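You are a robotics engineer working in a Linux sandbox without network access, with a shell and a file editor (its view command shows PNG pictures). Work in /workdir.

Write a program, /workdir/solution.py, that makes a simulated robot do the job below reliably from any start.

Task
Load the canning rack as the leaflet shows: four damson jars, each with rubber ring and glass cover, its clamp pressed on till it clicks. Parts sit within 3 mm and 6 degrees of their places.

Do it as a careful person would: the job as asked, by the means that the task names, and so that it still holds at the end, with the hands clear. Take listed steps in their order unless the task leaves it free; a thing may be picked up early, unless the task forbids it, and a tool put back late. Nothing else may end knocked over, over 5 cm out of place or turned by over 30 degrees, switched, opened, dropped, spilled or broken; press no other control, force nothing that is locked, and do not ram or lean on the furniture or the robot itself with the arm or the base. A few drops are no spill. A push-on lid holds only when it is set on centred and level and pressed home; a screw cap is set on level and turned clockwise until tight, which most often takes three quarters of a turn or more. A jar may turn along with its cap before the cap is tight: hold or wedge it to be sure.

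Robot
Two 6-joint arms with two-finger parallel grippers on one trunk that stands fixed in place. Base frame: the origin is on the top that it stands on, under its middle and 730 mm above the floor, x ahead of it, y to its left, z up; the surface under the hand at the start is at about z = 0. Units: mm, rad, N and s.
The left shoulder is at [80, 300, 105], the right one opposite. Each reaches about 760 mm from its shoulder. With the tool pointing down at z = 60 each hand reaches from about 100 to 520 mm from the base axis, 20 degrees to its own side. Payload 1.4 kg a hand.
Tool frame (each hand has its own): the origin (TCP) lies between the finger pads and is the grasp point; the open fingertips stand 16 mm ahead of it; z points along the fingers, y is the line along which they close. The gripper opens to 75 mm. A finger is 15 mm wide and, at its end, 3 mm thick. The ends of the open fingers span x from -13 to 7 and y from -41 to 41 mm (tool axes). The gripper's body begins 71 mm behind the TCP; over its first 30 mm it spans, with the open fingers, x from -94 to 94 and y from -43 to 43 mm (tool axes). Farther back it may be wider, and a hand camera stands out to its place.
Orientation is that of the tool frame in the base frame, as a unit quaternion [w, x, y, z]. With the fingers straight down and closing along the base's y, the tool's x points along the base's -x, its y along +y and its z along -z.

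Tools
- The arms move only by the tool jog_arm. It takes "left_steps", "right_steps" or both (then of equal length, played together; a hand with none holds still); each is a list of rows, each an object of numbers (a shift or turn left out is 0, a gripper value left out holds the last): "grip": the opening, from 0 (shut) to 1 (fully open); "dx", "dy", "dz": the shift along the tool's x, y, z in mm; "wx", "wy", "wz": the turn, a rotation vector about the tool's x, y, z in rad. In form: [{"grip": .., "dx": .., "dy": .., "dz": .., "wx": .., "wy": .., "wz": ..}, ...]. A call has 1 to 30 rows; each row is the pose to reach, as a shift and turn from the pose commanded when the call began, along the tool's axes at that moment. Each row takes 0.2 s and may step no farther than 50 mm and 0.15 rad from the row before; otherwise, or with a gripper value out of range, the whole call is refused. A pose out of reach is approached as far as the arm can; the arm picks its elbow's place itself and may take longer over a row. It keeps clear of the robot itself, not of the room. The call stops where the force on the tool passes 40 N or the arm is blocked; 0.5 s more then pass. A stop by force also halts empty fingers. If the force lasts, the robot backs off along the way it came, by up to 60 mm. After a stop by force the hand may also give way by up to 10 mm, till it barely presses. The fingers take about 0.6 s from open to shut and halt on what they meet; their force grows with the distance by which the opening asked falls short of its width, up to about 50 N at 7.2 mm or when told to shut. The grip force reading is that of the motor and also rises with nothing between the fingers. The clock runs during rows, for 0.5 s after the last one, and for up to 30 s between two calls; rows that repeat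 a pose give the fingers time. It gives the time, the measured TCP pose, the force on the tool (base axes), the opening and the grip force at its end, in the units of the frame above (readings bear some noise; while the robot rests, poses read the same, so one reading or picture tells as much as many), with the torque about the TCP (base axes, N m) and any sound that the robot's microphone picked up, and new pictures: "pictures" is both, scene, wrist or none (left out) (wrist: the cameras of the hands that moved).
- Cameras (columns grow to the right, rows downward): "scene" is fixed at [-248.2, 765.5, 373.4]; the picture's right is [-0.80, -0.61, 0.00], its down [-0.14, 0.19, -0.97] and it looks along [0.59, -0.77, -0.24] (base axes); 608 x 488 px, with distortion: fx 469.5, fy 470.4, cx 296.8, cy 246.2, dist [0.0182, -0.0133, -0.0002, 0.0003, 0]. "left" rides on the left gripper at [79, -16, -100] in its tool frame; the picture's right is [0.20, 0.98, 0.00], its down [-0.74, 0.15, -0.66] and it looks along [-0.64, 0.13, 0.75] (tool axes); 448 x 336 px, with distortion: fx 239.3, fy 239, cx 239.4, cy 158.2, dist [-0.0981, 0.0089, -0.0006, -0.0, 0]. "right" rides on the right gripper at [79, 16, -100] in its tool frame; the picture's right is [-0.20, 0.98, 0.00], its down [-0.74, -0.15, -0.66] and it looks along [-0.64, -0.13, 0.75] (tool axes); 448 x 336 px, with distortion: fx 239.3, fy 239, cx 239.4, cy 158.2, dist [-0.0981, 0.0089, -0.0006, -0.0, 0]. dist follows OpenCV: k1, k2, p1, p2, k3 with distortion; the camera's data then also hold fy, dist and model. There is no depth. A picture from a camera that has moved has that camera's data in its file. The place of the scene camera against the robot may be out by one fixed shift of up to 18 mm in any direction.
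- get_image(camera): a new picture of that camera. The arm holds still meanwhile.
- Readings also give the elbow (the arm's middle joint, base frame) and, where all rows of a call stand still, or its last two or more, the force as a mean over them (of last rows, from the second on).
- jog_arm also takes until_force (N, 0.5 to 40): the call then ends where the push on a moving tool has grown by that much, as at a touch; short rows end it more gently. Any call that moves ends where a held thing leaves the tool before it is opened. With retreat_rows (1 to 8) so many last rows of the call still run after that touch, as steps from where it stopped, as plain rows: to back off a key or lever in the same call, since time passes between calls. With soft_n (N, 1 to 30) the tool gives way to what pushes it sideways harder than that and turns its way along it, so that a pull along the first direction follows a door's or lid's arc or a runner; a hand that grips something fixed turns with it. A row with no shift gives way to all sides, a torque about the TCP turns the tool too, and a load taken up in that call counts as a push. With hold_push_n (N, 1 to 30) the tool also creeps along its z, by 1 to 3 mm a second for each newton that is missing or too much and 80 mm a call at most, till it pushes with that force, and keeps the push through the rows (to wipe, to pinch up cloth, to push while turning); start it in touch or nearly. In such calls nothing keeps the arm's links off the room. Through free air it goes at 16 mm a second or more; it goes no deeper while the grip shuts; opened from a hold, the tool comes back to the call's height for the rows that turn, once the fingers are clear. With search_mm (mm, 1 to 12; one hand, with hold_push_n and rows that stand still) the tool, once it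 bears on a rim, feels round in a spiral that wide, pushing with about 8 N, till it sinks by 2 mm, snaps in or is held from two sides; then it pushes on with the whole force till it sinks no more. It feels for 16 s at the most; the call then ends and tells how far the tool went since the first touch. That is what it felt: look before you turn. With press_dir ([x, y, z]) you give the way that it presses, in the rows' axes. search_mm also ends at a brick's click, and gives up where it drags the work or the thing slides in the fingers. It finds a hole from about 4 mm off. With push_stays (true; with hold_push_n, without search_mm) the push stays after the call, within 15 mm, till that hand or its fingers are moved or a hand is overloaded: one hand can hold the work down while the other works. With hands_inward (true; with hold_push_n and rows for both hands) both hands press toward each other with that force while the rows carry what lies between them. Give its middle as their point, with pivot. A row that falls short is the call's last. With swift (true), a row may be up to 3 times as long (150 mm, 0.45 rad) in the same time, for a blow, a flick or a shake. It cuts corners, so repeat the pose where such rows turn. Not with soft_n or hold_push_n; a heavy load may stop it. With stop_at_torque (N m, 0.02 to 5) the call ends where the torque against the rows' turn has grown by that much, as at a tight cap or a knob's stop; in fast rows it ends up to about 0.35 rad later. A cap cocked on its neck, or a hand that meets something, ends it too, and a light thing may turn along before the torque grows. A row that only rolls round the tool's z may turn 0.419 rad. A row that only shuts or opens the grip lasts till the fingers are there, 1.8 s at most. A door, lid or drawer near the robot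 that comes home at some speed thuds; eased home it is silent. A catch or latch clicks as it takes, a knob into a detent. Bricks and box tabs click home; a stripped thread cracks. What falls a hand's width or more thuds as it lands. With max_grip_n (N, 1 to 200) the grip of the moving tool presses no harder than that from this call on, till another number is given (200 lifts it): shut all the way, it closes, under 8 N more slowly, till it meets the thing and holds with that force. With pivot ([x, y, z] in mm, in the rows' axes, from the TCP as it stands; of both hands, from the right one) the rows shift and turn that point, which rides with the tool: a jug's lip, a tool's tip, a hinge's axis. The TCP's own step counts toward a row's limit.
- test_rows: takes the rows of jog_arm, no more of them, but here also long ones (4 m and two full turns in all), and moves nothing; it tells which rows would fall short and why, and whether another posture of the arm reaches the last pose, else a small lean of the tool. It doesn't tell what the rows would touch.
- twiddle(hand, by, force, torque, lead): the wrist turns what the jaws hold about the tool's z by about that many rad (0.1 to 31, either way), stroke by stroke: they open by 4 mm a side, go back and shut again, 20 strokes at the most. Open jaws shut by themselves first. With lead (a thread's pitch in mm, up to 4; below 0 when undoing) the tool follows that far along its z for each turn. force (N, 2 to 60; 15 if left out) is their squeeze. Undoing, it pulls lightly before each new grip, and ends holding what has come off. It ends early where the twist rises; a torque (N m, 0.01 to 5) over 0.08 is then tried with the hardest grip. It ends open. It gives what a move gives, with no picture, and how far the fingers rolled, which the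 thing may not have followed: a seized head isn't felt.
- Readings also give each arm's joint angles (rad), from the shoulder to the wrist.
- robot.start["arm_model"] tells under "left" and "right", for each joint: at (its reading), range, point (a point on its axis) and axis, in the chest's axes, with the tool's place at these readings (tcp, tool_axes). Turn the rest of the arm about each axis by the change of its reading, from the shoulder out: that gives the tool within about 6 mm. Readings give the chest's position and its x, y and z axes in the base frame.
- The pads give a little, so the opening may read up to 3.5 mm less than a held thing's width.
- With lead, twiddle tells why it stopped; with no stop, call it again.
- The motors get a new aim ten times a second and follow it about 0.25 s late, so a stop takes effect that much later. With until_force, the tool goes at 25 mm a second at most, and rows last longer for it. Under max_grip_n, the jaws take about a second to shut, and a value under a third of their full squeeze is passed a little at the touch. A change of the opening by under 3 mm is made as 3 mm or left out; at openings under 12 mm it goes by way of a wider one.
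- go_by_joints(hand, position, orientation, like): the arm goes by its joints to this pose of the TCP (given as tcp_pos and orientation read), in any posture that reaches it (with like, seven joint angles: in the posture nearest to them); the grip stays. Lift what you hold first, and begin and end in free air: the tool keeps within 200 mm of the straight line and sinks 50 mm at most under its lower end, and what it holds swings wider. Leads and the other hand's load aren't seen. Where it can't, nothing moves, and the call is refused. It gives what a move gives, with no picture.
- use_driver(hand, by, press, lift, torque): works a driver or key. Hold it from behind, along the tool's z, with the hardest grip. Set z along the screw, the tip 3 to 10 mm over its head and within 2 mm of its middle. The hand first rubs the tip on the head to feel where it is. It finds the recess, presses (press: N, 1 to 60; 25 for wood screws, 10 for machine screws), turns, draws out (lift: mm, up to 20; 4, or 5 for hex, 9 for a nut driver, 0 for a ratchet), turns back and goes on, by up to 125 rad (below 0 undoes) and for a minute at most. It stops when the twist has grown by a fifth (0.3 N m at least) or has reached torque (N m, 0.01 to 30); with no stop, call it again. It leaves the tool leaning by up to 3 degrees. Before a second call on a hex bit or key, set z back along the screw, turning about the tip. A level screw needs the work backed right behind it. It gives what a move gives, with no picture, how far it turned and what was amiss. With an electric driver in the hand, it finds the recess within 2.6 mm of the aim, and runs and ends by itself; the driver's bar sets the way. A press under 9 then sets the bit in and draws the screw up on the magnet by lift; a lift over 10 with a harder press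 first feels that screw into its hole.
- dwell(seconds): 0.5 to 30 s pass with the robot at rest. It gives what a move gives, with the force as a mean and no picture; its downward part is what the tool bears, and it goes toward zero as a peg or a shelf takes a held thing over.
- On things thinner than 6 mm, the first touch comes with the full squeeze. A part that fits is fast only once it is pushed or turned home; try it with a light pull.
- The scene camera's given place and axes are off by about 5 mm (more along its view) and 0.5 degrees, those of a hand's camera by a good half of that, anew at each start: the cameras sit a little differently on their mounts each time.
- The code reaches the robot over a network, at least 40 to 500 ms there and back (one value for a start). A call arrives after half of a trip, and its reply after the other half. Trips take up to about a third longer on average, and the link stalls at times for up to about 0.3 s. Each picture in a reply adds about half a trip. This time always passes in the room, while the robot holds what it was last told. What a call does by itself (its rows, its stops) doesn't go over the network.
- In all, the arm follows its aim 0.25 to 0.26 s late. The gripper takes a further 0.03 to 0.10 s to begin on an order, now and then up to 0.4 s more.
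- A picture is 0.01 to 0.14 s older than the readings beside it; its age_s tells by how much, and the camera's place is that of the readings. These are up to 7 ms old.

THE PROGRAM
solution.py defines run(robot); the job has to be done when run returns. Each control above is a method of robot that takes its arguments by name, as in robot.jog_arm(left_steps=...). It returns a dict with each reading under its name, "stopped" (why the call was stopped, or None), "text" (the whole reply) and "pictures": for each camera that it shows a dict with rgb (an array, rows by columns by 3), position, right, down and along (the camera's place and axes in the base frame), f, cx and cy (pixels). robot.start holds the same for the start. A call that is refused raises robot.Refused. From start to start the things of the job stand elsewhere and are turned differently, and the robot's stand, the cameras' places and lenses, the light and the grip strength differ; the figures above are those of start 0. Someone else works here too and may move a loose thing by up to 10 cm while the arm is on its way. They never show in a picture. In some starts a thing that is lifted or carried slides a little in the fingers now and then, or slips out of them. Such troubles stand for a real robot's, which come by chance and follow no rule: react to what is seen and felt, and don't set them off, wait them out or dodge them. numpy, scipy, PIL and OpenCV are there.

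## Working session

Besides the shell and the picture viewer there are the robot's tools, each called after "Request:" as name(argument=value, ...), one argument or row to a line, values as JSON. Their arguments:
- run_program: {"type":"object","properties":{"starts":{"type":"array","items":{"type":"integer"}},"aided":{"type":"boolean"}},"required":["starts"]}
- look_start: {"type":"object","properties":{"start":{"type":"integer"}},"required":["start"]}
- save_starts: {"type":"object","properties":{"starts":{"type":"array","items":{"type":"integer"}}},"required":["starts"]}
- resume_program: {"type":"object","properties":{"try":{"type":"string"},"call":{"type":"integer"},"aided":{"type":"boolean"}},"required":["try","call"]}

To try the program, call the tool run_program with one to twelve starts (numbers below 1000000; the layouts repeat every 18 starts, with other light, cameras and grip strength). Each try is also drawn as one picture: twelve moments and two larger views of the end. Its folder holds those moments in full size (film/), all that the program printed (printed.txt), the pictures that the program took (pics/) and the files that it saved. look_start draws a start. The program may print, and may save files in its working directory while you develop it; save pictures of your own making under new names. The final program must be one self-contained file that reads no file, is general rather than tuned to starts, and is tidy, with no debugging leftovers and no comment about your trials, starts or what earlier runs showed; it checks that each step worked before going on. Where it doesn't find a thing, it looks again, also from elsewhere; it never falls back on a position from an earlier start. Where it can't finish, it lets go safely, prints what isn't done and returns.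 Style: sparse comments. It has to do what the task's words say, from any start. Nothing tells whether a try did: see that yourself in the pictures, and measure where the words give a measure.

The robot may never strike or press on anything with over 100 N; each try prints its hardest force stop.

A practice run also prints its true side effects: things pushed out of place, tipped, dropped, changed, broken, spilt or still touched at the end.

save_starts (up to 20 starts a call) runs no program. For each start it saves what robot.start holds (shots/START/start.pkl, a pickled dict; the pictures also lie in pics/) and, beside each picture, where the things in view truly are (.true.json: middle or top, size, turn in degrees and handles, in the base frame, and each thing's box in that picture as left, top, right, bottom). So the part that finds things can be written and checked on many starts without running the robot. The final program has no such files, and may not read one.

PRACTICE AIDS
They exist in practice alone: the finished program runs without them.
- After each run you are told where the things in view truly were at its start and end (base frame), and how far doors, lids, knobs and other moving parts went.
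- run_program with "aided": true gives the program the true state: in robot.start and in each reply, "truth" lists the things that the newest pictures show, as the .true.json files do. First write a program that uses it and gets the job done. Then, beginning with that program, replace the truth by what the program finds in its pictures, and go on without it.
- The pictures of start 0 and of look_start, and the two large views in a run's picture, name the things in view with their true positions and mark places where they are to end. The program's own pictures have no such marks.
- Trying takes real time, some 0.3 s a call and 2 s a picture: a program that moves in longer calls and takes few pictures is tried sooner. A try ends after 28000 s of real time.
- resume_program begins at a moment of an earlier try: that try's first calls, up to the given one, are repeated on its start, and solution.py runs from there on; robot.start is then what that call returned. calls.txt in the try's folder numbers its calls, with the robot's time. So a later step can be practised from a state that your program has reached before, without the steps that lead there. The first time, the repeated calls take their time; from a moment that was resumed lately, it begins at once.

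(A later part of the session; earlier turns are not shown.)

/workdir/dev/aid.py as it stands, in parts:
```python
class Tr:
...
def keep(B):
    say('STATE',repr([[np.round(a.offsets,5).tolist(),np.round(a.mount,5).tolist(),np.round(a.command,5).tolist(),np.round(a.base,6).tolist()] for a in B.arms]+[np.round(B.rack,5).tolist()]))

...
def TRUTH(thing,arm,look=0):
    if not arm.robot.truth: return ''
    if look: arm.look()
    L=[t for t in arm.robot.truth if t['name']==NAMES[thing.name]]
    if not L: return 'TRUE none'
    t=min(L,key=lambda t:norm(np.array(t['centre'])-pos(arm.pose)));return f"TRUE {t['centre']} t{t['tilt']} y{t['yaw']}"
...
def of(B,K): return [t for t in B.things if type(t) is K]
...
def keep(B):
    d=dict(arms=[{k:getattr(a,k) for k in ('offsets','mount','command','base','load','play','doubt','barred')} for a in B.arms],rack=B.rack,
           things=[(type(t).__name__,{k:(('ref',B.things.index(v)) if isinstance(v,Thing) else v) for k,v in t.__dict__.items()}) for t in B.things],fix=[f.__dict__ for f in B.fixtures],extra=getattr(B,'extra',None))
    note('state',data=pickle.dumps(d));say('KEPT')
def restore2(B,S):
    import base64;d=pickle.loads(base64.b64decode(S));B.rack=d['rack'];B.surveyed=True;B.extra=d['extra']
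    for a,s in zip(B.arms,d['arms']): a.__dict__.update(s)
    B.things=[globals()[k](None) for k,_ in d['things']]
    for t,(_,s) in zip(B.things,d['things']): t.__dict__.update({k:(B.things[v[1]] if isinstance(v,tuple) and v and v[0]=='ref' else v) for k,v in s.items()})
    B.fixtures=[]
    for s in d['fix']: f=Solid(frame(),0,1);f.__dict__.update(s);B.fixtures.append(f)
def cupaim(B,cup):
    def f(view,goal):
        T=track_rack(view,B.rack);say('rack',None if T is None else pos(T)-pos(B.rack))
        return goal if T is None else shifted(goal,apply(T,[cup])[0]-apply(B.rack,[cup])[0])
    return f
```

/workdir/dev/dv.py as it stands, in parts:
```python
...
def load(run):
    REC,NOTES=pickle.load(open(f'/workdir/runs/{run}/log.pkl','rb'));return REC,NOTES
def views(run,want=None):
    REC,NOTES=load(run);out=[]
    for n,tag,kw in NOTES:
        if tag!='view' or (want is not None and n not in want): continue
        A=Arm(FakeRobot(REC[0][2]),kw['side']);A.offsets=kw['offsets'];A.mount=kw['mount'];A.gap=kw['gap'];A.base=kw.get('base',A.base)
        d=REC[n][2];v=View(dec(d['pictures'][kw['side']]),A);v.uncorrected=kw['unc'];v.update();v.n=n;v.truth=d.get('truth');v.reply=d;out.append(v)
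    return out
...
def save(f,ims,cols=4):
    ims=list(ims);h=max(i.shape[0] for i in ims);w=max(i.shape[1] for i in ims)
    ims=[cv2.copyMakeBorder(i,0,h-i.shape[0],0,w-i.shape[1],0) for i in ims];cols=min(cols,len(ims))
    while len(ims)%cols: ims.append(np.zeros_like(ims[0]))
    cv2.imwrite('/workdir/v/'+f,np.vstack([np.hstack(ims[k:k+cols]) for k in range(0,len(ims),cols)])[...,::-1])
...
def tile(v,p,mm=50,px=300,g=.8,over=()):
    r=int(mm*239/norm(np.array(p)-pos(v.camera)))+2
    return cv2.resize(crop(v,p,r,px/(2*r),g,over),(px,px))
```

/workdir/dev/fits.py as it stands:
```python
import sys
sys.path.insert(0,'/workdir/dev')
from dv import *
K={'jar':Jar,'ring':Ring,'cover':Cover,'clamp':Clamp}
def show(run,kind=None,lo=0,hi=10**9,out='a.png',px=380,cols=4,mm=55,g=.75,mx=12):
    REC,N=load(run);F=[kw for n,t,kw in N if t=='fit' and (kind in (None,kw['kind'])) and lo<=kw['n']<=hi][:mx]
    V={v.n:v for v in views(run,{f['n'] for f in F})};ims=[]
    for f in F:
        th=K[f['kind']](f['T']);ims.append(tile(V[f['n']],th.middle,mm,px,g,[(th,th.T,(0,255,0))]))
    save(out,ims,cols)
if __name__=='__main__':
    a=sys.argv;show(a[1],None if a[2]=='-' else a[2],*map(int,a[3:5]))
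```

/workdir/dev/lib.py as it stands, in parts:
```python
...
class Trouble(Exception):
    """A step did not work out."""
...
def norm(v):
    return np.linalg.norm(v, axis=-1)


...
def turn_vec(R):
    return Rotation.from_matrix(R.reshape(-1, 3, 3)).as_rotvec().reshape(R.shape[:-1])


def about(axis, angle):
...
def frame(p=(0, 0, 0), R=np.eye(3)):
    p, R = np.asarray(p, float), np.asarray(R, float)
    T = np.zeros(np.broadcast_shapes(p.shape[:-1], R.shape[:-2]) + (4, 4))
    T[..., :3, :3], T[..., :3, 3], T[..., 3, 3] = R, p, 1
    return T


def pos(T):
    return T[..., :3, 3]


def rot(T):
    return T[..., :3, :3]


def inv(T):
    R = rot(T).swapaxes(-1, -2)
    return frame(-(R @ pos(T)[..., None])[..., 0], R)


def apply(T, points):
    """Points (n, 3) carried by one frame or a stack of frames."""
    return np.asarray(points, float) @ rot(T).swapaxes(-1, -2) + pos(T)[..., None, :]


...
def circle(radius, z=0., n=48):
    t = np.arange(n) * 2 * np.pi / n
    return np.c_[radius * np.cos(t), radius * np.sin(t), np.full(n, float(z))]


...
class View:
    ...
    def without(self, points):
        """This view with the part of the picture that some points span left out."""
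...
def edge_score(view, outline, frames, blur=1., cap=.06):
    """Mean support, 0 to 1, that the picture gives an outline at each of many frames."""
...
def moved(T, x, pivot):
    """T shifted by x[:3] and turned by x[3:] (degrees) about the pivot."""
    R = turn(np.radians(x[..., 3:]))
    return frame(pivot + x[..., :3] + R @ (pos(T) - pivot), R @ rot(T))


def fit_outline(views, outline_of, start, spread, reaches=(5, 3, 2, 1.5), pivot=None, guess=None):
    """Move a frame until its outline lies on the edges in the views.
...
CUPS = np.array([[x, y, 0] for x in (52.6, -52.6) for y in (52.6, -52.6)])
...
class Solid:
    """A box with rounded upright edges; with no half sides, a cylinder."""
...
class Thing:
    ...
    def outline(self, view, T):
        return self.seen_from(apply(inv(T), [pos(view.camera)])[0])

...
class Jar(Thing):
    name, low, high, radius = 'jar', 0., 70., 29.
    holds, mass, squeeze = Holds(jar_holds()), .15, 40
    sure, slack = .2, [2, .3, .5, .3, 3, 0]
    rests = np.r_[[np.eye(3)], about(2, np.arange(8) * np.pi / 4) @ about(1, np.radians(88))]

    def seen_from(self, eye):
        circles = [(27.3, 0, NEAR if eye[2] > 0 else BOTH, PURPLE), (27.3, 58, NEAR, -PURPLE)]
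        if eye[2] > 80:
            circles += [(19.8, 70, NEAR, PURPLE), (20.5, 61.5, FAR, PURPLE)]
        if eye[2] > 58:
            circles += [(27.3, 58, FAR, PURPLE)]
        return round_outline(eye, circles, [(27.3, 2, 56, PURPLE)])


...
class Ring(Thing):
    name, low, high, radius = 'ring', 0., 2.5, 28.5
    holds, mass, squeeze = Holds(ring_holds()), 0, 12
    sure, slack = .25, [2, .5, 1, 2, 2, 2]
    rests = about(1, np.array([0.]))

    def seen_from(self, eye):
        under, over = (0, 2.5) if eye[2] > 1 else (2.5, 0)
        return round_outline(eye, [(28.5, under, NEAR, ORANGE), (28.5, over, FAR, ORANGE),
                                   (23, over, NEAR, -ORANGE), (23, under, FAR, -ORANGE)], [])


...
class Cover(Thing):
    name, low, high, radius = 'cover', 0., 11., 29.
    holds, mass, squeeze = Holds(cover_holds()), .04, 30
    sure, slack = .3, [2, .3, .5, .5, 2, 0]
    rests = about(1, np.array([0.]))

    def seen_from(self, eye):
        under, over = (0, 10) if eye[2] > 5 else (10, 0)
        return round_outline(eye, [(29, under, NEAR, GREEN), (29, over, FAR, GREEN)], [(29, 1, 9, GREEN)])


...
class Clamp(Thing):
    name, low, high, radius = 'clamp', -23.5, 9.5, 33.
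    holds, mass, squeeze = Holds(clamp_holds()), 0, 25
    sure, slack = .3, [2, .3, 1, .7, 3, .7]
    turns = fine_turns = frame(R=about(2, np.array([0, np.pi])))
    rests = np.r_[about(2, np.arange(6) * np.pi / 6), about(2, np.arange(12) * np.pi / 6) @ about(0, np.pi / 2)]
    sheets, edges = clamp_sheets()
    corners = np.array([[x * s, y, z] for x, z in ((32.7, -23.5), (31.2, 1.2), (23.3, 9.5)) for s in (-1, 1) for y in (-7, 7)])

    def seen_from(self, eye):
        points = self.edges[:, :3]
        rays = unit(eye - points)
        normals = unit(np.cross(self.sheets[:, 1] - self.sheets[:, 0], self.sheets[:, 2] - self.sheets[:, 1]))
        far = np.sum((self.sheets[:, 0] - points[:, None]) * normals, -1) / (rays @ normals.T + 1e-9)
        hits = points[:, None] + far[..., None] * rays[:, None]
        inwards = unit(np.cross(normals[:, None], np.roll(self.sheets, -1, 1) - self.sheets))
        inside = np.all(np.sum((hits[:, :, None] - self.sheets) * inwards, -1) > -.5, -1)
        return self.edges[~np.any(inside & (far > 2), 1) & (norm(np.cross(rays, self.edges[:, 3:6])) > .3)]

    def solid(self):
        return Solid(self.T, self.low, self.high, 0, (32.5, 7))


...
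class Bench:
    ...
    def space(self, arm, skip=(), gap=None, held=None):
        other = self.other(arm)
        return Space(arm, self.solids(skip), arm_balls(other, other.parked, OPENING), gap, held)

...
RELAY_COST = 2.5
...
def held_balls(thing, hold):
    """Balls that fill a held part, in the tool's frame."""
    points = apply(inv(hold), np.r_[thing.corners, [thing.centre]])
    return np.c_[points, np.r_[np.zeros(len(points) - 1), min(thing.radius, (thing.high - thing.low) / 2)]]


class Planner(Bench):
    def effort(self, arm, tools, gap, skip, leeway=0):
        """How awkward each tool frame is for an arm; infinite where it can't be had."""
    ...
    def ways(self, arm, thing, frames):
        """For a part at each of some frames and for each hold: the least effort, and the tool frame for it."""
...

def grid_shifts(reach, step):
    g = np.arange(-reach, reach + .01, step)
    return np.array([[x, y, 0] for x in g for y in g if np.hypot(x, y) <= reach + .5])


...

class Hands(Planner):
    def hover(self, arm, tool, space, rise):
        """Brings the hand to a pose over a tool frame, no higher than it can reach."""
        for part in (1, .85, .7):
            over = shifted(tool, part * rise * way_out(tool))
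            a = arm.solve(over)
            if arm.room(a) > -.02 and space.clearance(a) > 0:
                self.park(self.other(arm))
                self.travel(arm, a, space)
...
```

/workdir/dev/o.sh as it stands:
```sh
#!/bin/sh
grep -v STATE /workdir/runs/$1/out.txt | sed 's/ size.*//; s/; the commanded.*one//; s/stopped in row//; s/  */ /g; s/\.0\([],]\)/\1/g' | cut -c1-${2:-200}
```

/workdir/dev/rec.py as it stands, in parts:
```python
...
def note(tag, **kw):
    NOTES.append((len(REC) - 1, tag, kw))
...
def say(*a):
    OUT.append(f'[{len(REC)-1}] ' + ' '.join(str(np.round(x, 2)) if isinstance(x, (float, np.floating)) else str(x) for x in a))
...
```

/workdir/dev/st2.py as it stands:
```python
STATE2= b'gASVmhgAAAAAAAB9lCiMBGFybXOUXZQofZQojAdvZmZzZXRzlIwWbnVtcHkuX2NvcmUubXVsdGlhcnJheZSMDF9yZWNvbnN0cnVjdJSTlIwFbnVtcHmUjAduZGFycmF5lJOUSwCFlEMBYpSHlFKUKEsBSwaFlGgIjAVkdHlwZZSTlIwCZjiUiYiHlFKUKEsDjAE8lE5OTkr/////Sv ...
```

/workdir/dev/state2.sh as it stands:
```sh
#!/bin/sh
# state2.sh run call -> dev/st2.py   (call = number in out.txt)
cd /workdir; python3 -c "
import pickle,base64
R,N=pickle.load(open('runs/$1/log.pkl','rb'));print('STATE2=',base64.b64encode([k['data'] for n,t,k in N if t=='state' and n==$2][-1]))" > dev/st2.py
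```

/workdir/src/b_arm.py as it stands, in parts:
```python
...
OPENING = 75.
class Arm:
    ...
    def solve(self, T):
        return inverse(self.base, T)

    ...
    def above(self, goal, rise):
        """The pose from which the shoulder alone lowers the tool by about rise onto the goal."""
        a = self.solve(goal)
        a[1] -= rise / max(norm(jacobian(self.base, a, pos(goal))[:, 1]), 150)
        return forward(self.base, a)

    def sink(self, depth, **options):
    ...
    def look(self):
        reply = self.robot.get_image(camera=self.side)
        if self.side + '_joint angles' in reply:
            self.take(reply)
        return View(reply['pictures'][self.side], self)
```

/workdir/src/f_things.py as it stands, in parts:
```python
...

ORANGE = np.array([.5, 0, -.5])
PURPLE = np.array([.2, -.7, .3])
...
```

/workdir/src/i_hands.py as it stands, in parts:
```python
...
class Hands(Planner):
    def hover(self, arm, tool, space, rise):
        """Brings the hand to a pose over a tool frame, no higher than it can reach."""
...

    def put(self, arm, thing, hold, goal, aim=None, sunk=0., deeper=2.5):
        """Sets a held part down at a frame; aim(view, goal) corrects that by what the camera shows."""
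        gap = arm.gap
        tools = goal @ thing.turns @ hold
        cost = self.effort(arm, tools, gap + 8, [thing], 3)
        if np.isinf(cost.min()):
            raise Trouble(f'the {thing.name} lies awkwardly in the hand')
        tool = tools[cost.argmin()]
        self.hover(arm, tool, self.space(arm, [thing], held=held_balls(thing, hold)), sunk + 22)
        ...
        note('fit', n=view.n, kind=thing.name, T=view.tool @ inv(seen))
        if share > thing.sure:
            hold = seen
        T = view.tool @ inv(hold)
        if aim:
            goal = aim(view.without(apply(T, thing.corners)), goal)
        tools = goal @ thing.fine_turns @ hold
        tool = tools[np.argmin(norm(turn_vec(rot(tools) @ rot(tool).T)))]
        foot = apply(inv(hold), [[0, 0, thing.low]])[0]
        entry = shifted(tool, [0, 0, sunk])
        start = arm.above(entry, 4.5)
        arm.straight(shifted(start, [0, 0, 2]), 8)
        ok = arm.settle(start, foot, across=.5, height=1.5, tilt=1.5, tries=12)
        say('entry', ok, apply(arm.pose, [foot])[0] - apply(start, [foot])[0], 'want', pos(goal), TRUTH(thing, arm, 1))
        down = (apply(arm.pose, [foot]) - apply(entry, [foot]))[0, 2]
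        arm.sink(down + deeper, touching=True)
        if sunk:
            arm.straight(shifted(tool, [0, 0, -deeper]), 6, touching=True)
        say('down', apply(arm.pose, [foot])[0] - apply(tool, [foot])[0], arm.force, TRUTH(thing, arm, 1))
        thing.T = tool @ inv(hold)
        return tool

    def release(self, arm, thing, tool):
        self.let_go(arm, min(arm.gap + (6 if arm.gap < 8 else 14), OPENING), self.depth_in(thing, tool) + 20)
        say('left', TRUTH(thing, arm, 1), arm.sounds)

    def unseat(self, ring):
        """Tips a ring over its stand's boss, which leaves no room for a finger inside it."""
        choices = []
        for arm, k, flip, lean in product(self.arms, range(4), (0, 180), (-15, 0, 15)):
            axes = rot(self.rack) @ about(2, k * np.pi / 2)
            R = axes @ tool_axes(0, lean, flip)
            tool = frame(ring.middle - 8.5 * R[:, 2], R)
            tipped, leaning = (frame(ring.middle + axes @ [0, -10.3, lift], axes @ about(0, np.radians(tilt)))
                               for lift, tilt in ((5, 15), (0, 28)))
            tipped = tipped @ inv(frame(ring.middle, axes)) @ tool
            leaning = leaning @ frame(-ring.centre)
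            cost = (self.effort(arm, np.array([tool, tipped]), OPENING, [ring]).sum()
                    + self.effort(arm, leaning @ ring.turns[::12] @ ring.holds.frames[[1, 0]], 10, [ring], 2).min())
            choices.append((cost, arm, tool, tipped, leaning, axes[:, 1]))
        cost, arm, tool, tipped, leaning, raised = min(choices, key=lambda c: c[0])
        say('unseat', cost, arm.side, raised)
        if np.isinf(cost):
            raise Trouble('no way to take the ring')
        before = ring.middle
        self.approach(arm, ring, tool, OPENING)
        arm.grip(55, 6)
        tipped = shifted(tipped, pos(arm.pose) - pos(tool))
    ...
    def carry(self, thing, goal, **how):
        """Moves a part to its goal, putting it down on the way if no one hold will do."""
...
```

View /workdir/v/a.png

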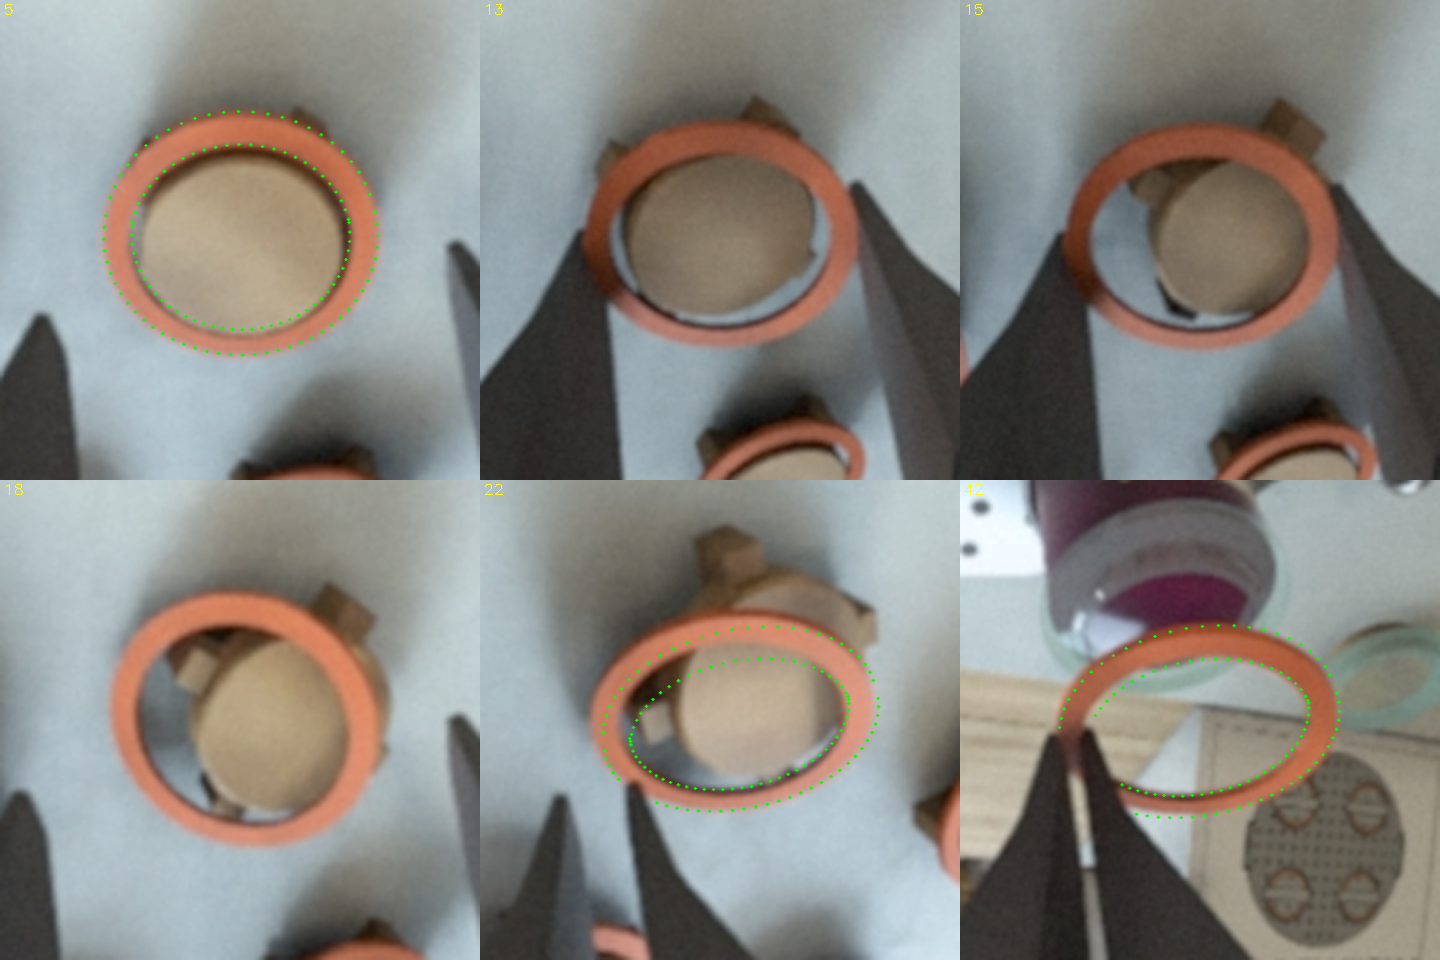

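```bash
cd /workdir
python3 - <<'E'
p='src/i_hands.py';s=open(p).read()
a=s.index("def grid_shifts");b=s.index("class Hands")
s=s[:a]+'''def seek(thing, views, T, spread, pivot, count=1200):
    """The frame near T at which a part's outline best fits the views, and the share of it that does.

    spread is as for fit_outline."""
    rng = np.random.default_rng(0)
    spread = np.diag(spread) if np.ndim(spread) == 1 else spread
    outlines = [thing.outline(view, T) for view in views]
    best = np.zeros((1, spread.shape[1]))
    for size, blur in ((1.2, 2), (.45, 1.3), (.2, 1)):
        x = np.r_[best, best[rng.integers(len(best), size=count)] + rng.normal(0, size, (count, best.shape[1]))]
        frames = moved(T, x @ spread.T, pivot)
        scores = np.mean([edge_score(view, outline, frames, blur) for view, outline in zip(views, outlines)], 0)
        order, best = np.argsort(.006 * np.sum(x * x, 1) - scores), []
        for k in order[:200]:
            if len(best) < 8 and all(norm(x[k] - b) > size for b in best):
                best.append(x[k])
        best = np.array(best)
    fits = [fit_outline(views, thing.outline, T, spread / 4, (2.5, 2, 1.5), pivot, spread @ x) for x in best[:3]]
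    return max(zip(fits, best), key=lambda f: f[0][1] - .005 * f[1] @ f[1])[0]


def locate(thing, view, doubt=4.):
    """Where a resting part lies in a view, near where it is thought to be, and how well it fits."""
    spin = 4 if isinstance(thing, Clamp) else 0
    spread = [doubt, doubt, .6, .2, .2, spin] if thing.level else [doubt, doubt, 2, 3, 3, 3]
    return seek(thing, [view], thing.T, spread, thing.middle)


def in_hand(thing, hold, view):
    """The hold as the camera shows it, and how well that fits."""
    T, share = seek(thing, [view], view.tool @ inv(hold), np.kron(np.eye(2), rot(view.tool)) * thing.slack,
                    apply(view.tool, [[0, 0, 10]])[0])
    return inv(T) @ view.tool, share


'''+s[b:]
open(p,'w').write(s)
p='src/f_things.py';s=open(p).read()
s=s.replace("[2, .3, .5, .3, 3, 0]","[2, .4, 3, .5, 5, 0]").replace("[2, .5, 1, 2, 2, 2]","[2.5, .7, 2, 4, 5, 4]").replace("[2, .3, .5, .5, 2, 0]","[2, .4, 2, 1, 4, 0]").replace("[2, .3, 1, .7, 3, .7]","[2.5, .5, 2, 1.5, 5, 1.5]")
open(p,'w').write(s)
E
cat src/*.py > dev/lib.py
cat > dev/p9.py <<'E'
import sys,time
sys.path.insert(0,'/workdir/dev')
from dv import *
import lib
V=[]
for run,want in (('023_start2',None),('018_start2',None)):
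    for v in views(run)[::1 if run[:3]=='023' else 3]:
        L=[t for t in v.truth or [] if 'seal' in t['name']]
        if not L: continue
        t=min(L,key=lambda t:norm(np.array(t['centre'])-pos(v.tool)))
        if norm(np.array(t['centre'])-pos(v.tool))<80: V.append((v,t))
rng=np.random.default_rng(0);ims=[]
def best(v,t):
    r=Ring(None);out=[]
    for k in range(4 if t['tilt']>3 else 1):
        R=about(2,k*np.pi/2)@about(0,np.radians(t['tilt']));T=frame(np.array(t['centre'])+[1.5,0,0]-R@r.centre,R)
        out.append(seek(r,[v],T,[3,3,2,6,6,6],np.array(t['centre']),600))
    return max(out,key=lambda o:o[1])
for name,col in (('R-B',[.5,0,-.5]),('R-G',[.8,-.8,0]),('mix',[1,-1.25,.25])):
    lib.ORANGE=np.array(col);res=[]
    for v,t in V:
        T,sh=best(v,t);r=Ring(T);res.append(np.r_[r.middle-t['centre'],r.tilt-t['tilt'],sh])
        if name=='R-G': ims.append(tile(v,t['centre'],45,320,.8,[(r,T,(0,255,0))]))
    res=np.array(res);print(name,np.median(res,0),res.std(0),res[:,-1].round(2))
save('a.png',ims[:15],5)
E
cd dev; python3 p9.py
```

```text
R-B [ 1.32 -0.6   0.08  0.47  0.56] [0.84 0.46 0.32 0.7  0.13] [0.6  0.62 0.64 0.53 0.47 0.63 0.62 0.55 0.66 0.74 0.54 0.56 0.57 0.7  0.48 0.23 0.21 0.69 0.51 0.51 0.39 0.57]
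R-G [ 1.38 -0.63  0.14  0.29  0.62] [0.8  0.49 0.32 0.76 0.15] [0.64 0.68 0.71 0.61 0.52 0.64 0.63 0.64 0.69 0.8  0.59 0.64 0.57 0.71 0.48 0.25 0.2  0.78 0.46 0.57 0.39 0.59]
mix [ 1.75 -0.73  0.14  0.06  0.62] [0.8  0.48 0.33 0.73 0.15] [0.64 0.69 0.73 0.62 0.55 0.67 0.62 0.64 0.69 0.82 0.61 0.63 0.58 0.7  0.52 0.26 0.2  0.82 0.48 0.58 0.41 0.61]
```

View /workdir/v/a.png

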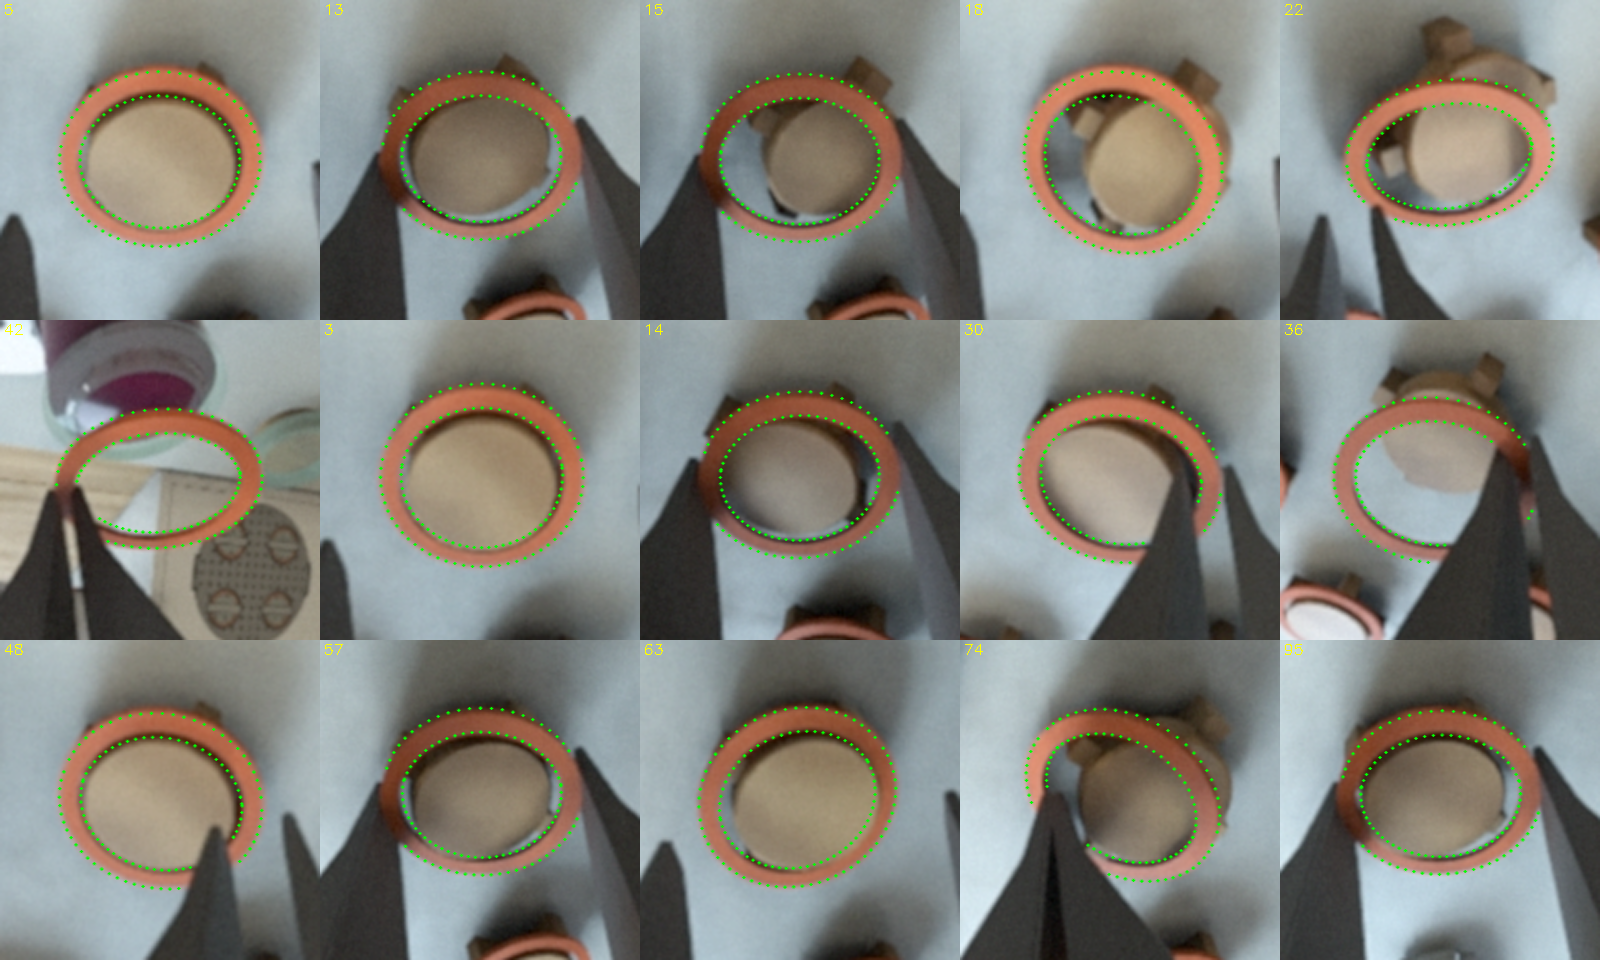

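```bash
cd /workdir && python3 - <<'E'
p='src/f_things.py';s=open(p).read()
s=s.replace("ORANGE = np.array([.5, 0, -.5])","ORANGE = np.array([.85, -.95, .1])")
open(p,'w').write(s)
p='src/b_arm.py';s=open(p).read()
s=s.replace('''        a = self.solve(goal)
        a[1] -= rise''','''        a = self.solve(goal)
        if np.isnan(a).any():
            raise Trouble('out of reach')
        a[1] -= rise''')
open(p,'w').write(s)
p='src/i_hands.py';s=open(p).read()
a=s.index("    def put(");b=s.index("        foot = apply(inv(hold)")
s=s[:a]+'''    def setting(self, arm, thing, hold, goal, near=None):
        """The tool frame that sets a held part at its goal, if need be with the part a little askew."""
        for askew in (0, 2, 4, 7, 10):
            leans = moved(goal, np.c_[np.zeros((8, 3)), circle(askew, 0, 8)], pos(goal))[:8 if askew else 1]
            tools = (leans[:, None] @ (thing.turns if near is None else thing.fine_turns) @ hold).reshape(-1, 4, 4)
            change = 0 if near is None else norm(turn_vec(rot(tools) @ rot(near).T))
            if near is not None:
                tools, change = tools[np.argsort(change)[:150]], np.sort(change)[:150]
            cost = self.effort(arm, tools, arm.gap + 8, [thing], 3) + 8 * change
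            if cost.min() < np.inf:
                return tools[cost.argmin()]
        raise Trouble(f'the {thing.name} lies awkwardly in the hand')

    def put(self, arm, thing, hold, goal, aim=None, sunk=0., deeper=2.5):
        """Sets a held part down at a frame; aim(view, goal) corrects that by what the camera shows."""
        tool = self.setting(arm, thing, hold, goal)
        for _ in range(3):
            self.hover(arm, tool, self.space(arm, [thing], held=held_balls(thing, hold)), sunk + 22)
            view = arm.look()
            seen, share = in_hand(thing, hold, view)
            off = inv(hold) @ seen
            say('in hand', share, pos(off), np.degrees(turn_vec(rot(off))), 'gap', arm.gap, 'at', (view.tool @ inv(seen) @ np.r_[thing.centre, 1])[:3], TRUTH(thing, arm))
            note('fit', n=view.n, kind=thing.name, T=view.tool @ inv(seen))
            if share > thing.sure:
                hold = seen
            aimed = aim(view.without(apply(view.tool @ inv(hold), thing.corners)), goal) if aim else goal
            before, tool = tool, self.setting(arm, thing, hold, aimed, tool)
            if norm(turn_vec(rot(tool) @ rot(before).T)) < .08 and norm(pos(tool) - pos(before)) < 8:
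                break
'''+s[b:]
s=s.replace("'want', pos(goal)","'want', pos(aimed)")
s=s.replace("def unseat(self, ring):","def unseat(self, ring, goal):")
s=s.replace('''            cost = (self.effort(arm, np.array([tool, tipped]), OPENING, [ring]).sum()
                    + self.effort(arm, leaning @ ring.turns[::12] @ ring.holds.frames[[1, 0]], 10, [ring], 2).min())
''','''            cost = self.effort(arm, np.array([tool, tipped]), OPENING, [ring]).sum()
            if cost < np.inf:
                first, last = self.ways(arm, ring, np.array([leaning, goal]))[0]
                cost += np.min(first + np.minimum(last, 2 * RELAY_COST))
''')
open(p,'w').write(s)
E
cat > dev/e18.py <<'E'
def run(robot):
    B=Hands(robot);restore2(B,STATE2)
    B.fixtures[:4]=[Solid(frame(pos(r.T)*[1,1,0]),12,29.5,33) for r in of(B,Ring)]
    for ring,cup in zip(of(B,Ring),CUPS):
      try:
        goal=B.rack@frame(cup+[0,0,74])
        B.unseat(ring,goal)
        arm,tool=B.carry(ring,goal,aim=cupaim(B,cup),deeper=0)
        B.release(arm,ring,tool);ring.T=B.rack@frame(cup+[0,0,65])
      except Trouble as e: say('TROUBLE',repr(e))
      keep(B)
E
dev/build.sh dev/aid.py dev/st2.py dev/e18.py
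```

```text
(no output)
```

Request:
resume_program(
  try="022_start2",
  call=163,
  aided=true,
)

```text
start 2: the program ran to its end; ended at 483 s after 162 calls; force stops 0; side effects: none; picture: runs/024_start2/film.png
truly, at the start (base frame, mm): damson jar middle [147.0, 124.0, 28.0], turned 91.0 degrees; rubber sealing ring middle [292.0, -190.0, 27.0], turned -90.0 degrees; glass jar cover middle [292.0, 395.0, 29.0], turned -90.0 degrees; rubber sealing ring middle [292.0, -285.0, 27.0], turned -90.0 degrees; glass jar cover middle [392.0, 395.0, 29.0], turned -90.0 degrees; damson jar middle [392.0, 195.0, 47.0], turned -81.0 degrees; rubber sealing ring middle [392.0, -190.0, 27.0], turned -90.0 degrees; glass jar cover middle [492.0, 295.0, 29.0], turned -90.0 degrees; damson jar middle [369.0, 305.0, 47.0], turned -69.0 degrees; rubber sealing ring middle [392.0, -285.0, 27.0], turned -90.0 degrees; glass jar cover middle [492.0, 195.0, 29.0], turned -90.0 degrees; spring clamp middle [237.0, -346.0, 19.0], turned 150.0 degrees; spring clamp middle [491.0, -453.0, 19.0], turned 135.0 degrees; spring clamp middle [503.0, -146.0, 19.0], turned -173.0 degrees; spring clamp middle [516.0, -299.0, 19.0], turned -179.0 degrees; canning leaflet middle [651.0, 355.0, 133.0], turned -90.0 degrees
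truly, at the end (base frame, mm): damson jar middle [325.0, -52.0, 53.0], turned -101.0 degrees; rubber sealing ring middle [430.0, 52.0, 83.0], turned -4.0 degrees; glass jar cover middle [292.0, 395.0, 29.0], turned -90.0 degrees; damson jar middle [325.0, 53.0, 53.0], turned -96.0 degrees; rubber sealing ring middle [292.0, -290.0, 30.0], turned -79.0 degrees; glass jar cover middle [392.0, 395.0, 29.0], turned -90.0 degrees; damson jar middle [430.0, 51.0, 53.0], turned -97.0 degrees; rubber sealing ring middle [387.0, -197.0, 26.0], turned -86.0 degrees; glass jar cover middle [492.0, 295.0, 29.0], turned -90.0 degrees; damson jar middle [429.0, -52.0, 53.0], turned -113.0 degrees; rubber sealing ring middle [325.0, -52.0, 83.0], turned 45.0 degrees; glass jar cover middle [492.0, 195.0, 29.0], turned -90.0 degrees; spring clamp middle [237.0, -346.0, 19.0], turned 150.0 degrees; spring clamp middle [491.0, -453.0, 19.0], turned 135.0 degrees; canning rack middle [377.0, 0.0, 34.0], turned -90.0 degrees; jar board middle [377.0, 0.0, 16.0], turned -90.0 degrees
```

```bash
cd /workdir && dev/o.sh 024_start2 | head -80
```

```text
[0] unseat 2.87 right [0. 1. 0.]
[4] locate ring 0.6 moved [ 0.59 -0.23 0.05] to [ 292.59 -190.23 26.05]
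[22] tipped 56.8 TRUE [292, -192, 33] t15 y-90.0
[24] shifted 56.8 [-1.17 0.06 -0.16] TRUE [290, -201, 32] t15 y-91.0
[27] leaning [ 292.58 -200.53 27.3 ] TRUE [290, -201, 27] t29 y-91.0
[27] --- ring [ 292.58 -200.53 27.3 ] right hold 5 lean 25.57 stop None
[30] locate ring 0.35 moved [-0.77 -0.09 -0.11] to [ 291.82 -200.03 26.09]
[34] shut 5.9 off [-0.09 0.51 -0.61] [ 0.01 -0.05 -0.06] TRUE [290, -200, 28] t27 y-94.0
[38] in hand 0.39 [-1.29 0.04 -0.19] [ 0. 1.87 -0.98] gap 5.9 at [431.06 52.64 115.99] TRUE [429, 53, 117] t9 y-3.0
[38] rack [-0.45 -0.84 0.14]
[43] entry True [-0.08 0.07 0.54] want [431.15 51.87 92.08] TRUE [429, 53, 99] t7 y-4.0
[45] down [0.1 0.3 1.84] [-1.4 -1.6 -1.2] TRUE [429, 53, 96] t7 y-4.0
[48] left TRUE [430, 52, 83] t0 y-4.0 
[48] KEPT
[48] unseat 2.74 right [-0. -1. 0.]
[51] locate ring 0.54 moved [ 2. -1.49 0.04] to [ 294. -286.49 26.04]
[57] tipped 56.8 TRUE [290, -285, 33] t15 y-91.0
[59] shifted 56.8 [-2.18 -2.24 0.32] TRUE [290, -279, 33] t16 y-91.0
[62] leaning [ 294.01 -276.19 27.29] TRUE [287, -280, 26] t27 y-95.0
[62] --- ring [ 294.01 -276.19 27.29] right hold 2 lean 24.15 stop None
[65] locate ring 0.32 moved [-0.7 -1.72 -0.22] to [ 293.31 -278.49 25.97]
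[75] shut 0.0 off [ 0.31 -0.2 -2.01] [ 0.52 0.41 -0.69] TRUE [292, -290, 30] t8 y-81.0
[77] TROUBLE Missing(<<run_path>.Ring object at 0x7f2538db3890>)
[77] KEPT
[77] unseat 2.39 right [0. 1. 0.]
[81] locate ring 0.61 moved [ 0.47 -1.05 0.03] to [ 392.47 -191.05 26.03]
[89] tipped 56.8 TRUE [392, -192, 32] t15 y-90.0
[91] shifted 56.8 [-3.27 3.1 -0.67] TRUE [388, -199, 31] t16 y-91.0
[94] leaning [ 392.46 -201.35 27.28] TRUE [387, -197, 26] t29 y-86.0
[94] --- ring [ 392.46 -201.35 27.28] right hold 3 lean 27.26 stop None
[97] locate ring 0.22 moved [-1.13 1.01 -0.26] to [ 391.34 -199.75 25.92]
[97] TROUBLE Missing(<<run_path>.Ring object at 0x7f2538db39d0>)
[97] KEPT
[97] unseat 2.26 right [0. 1. 0.]
[101] locate ring 0.52 moved [ 0.27 -1.01 0. ] to [ 392.27 -286.01 26. ]
[121] tipped 56.8 TRUE [390, -285, 33] t15 y-89.0
[123] shifted 56.8 [-0.69 0.83 0.95] TRUE [392, -295, 33] t15 y-89.0
[126] leaning [ 392.26 -296.31 27.25] TRUE [392, -295, 27] t28 y-90.0
[126] --- ring [ 392.26 -296.31 27.25] right hold 1 lean 28.0 stop None
[129] locate ring 0.59 moved [-1.22 0.55 0.09] to [ 391.04 -295.17 26.24]
[144] shut 6.0 off [0.09 0.19 0.04] [-0.07 -0.07 0.24] TRUE [392, -295, 27] t28 y-90.0
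[149] in hand 0.3 [ 0. 0.02 -0.16] [ 0.31 -0.31 -0.06] gap 6.0 at [326.99 -52.22 114.11] TRUE [324, -52, 113] t0 y45.0
[149] rack [0.21 0.17 0.31]
[157] entry True [-0.1 0.24 0.17] want [326.56 -52.26 92.31] TRUE [323, -51, 98] t1 y45.0
[159] down [-0.01 0.39 1.46] [-1.3 -1.7 0.4] TRUE [323, -51, 94] t0 y45.0
[162] left TRUE [325, -52, 83] t0 y45.0 
[162] KEPT
cpu 13
```

```bash
cd /workdir && cat > dev/ringv.py <<'E'
import sys;sys.path.insert(0,'/workdir/dev')
from fits import *
run=sys.argv[1];name={'ring':'seal','cover':'cover','clamp':'clamp','jar':'damson'}[sys.argv[2]];want=set(map(int,sys.argv[3:]))
REC,N=load(run);F={kw['n']:kw for n,t,kw in N if t=='fit'}
ims=[]
for v in views(run,want):
    f=F.get(v.n);t=min([t for t in v.truth if name in t['name']],key=lambda t:norm(np.array(t['centre'])-pos(v.tool)))
    ims.append(tile(v,t['centre'],55,400,.8,[(K[f['kind']](None),f['T'],(0,255,0))] if f else []))
save('a.png',ims,4)
E
python3 dev/ringv.py 024_start2 ring 30 38 48 62 65 94 97 149
```

```text
(no output)
```

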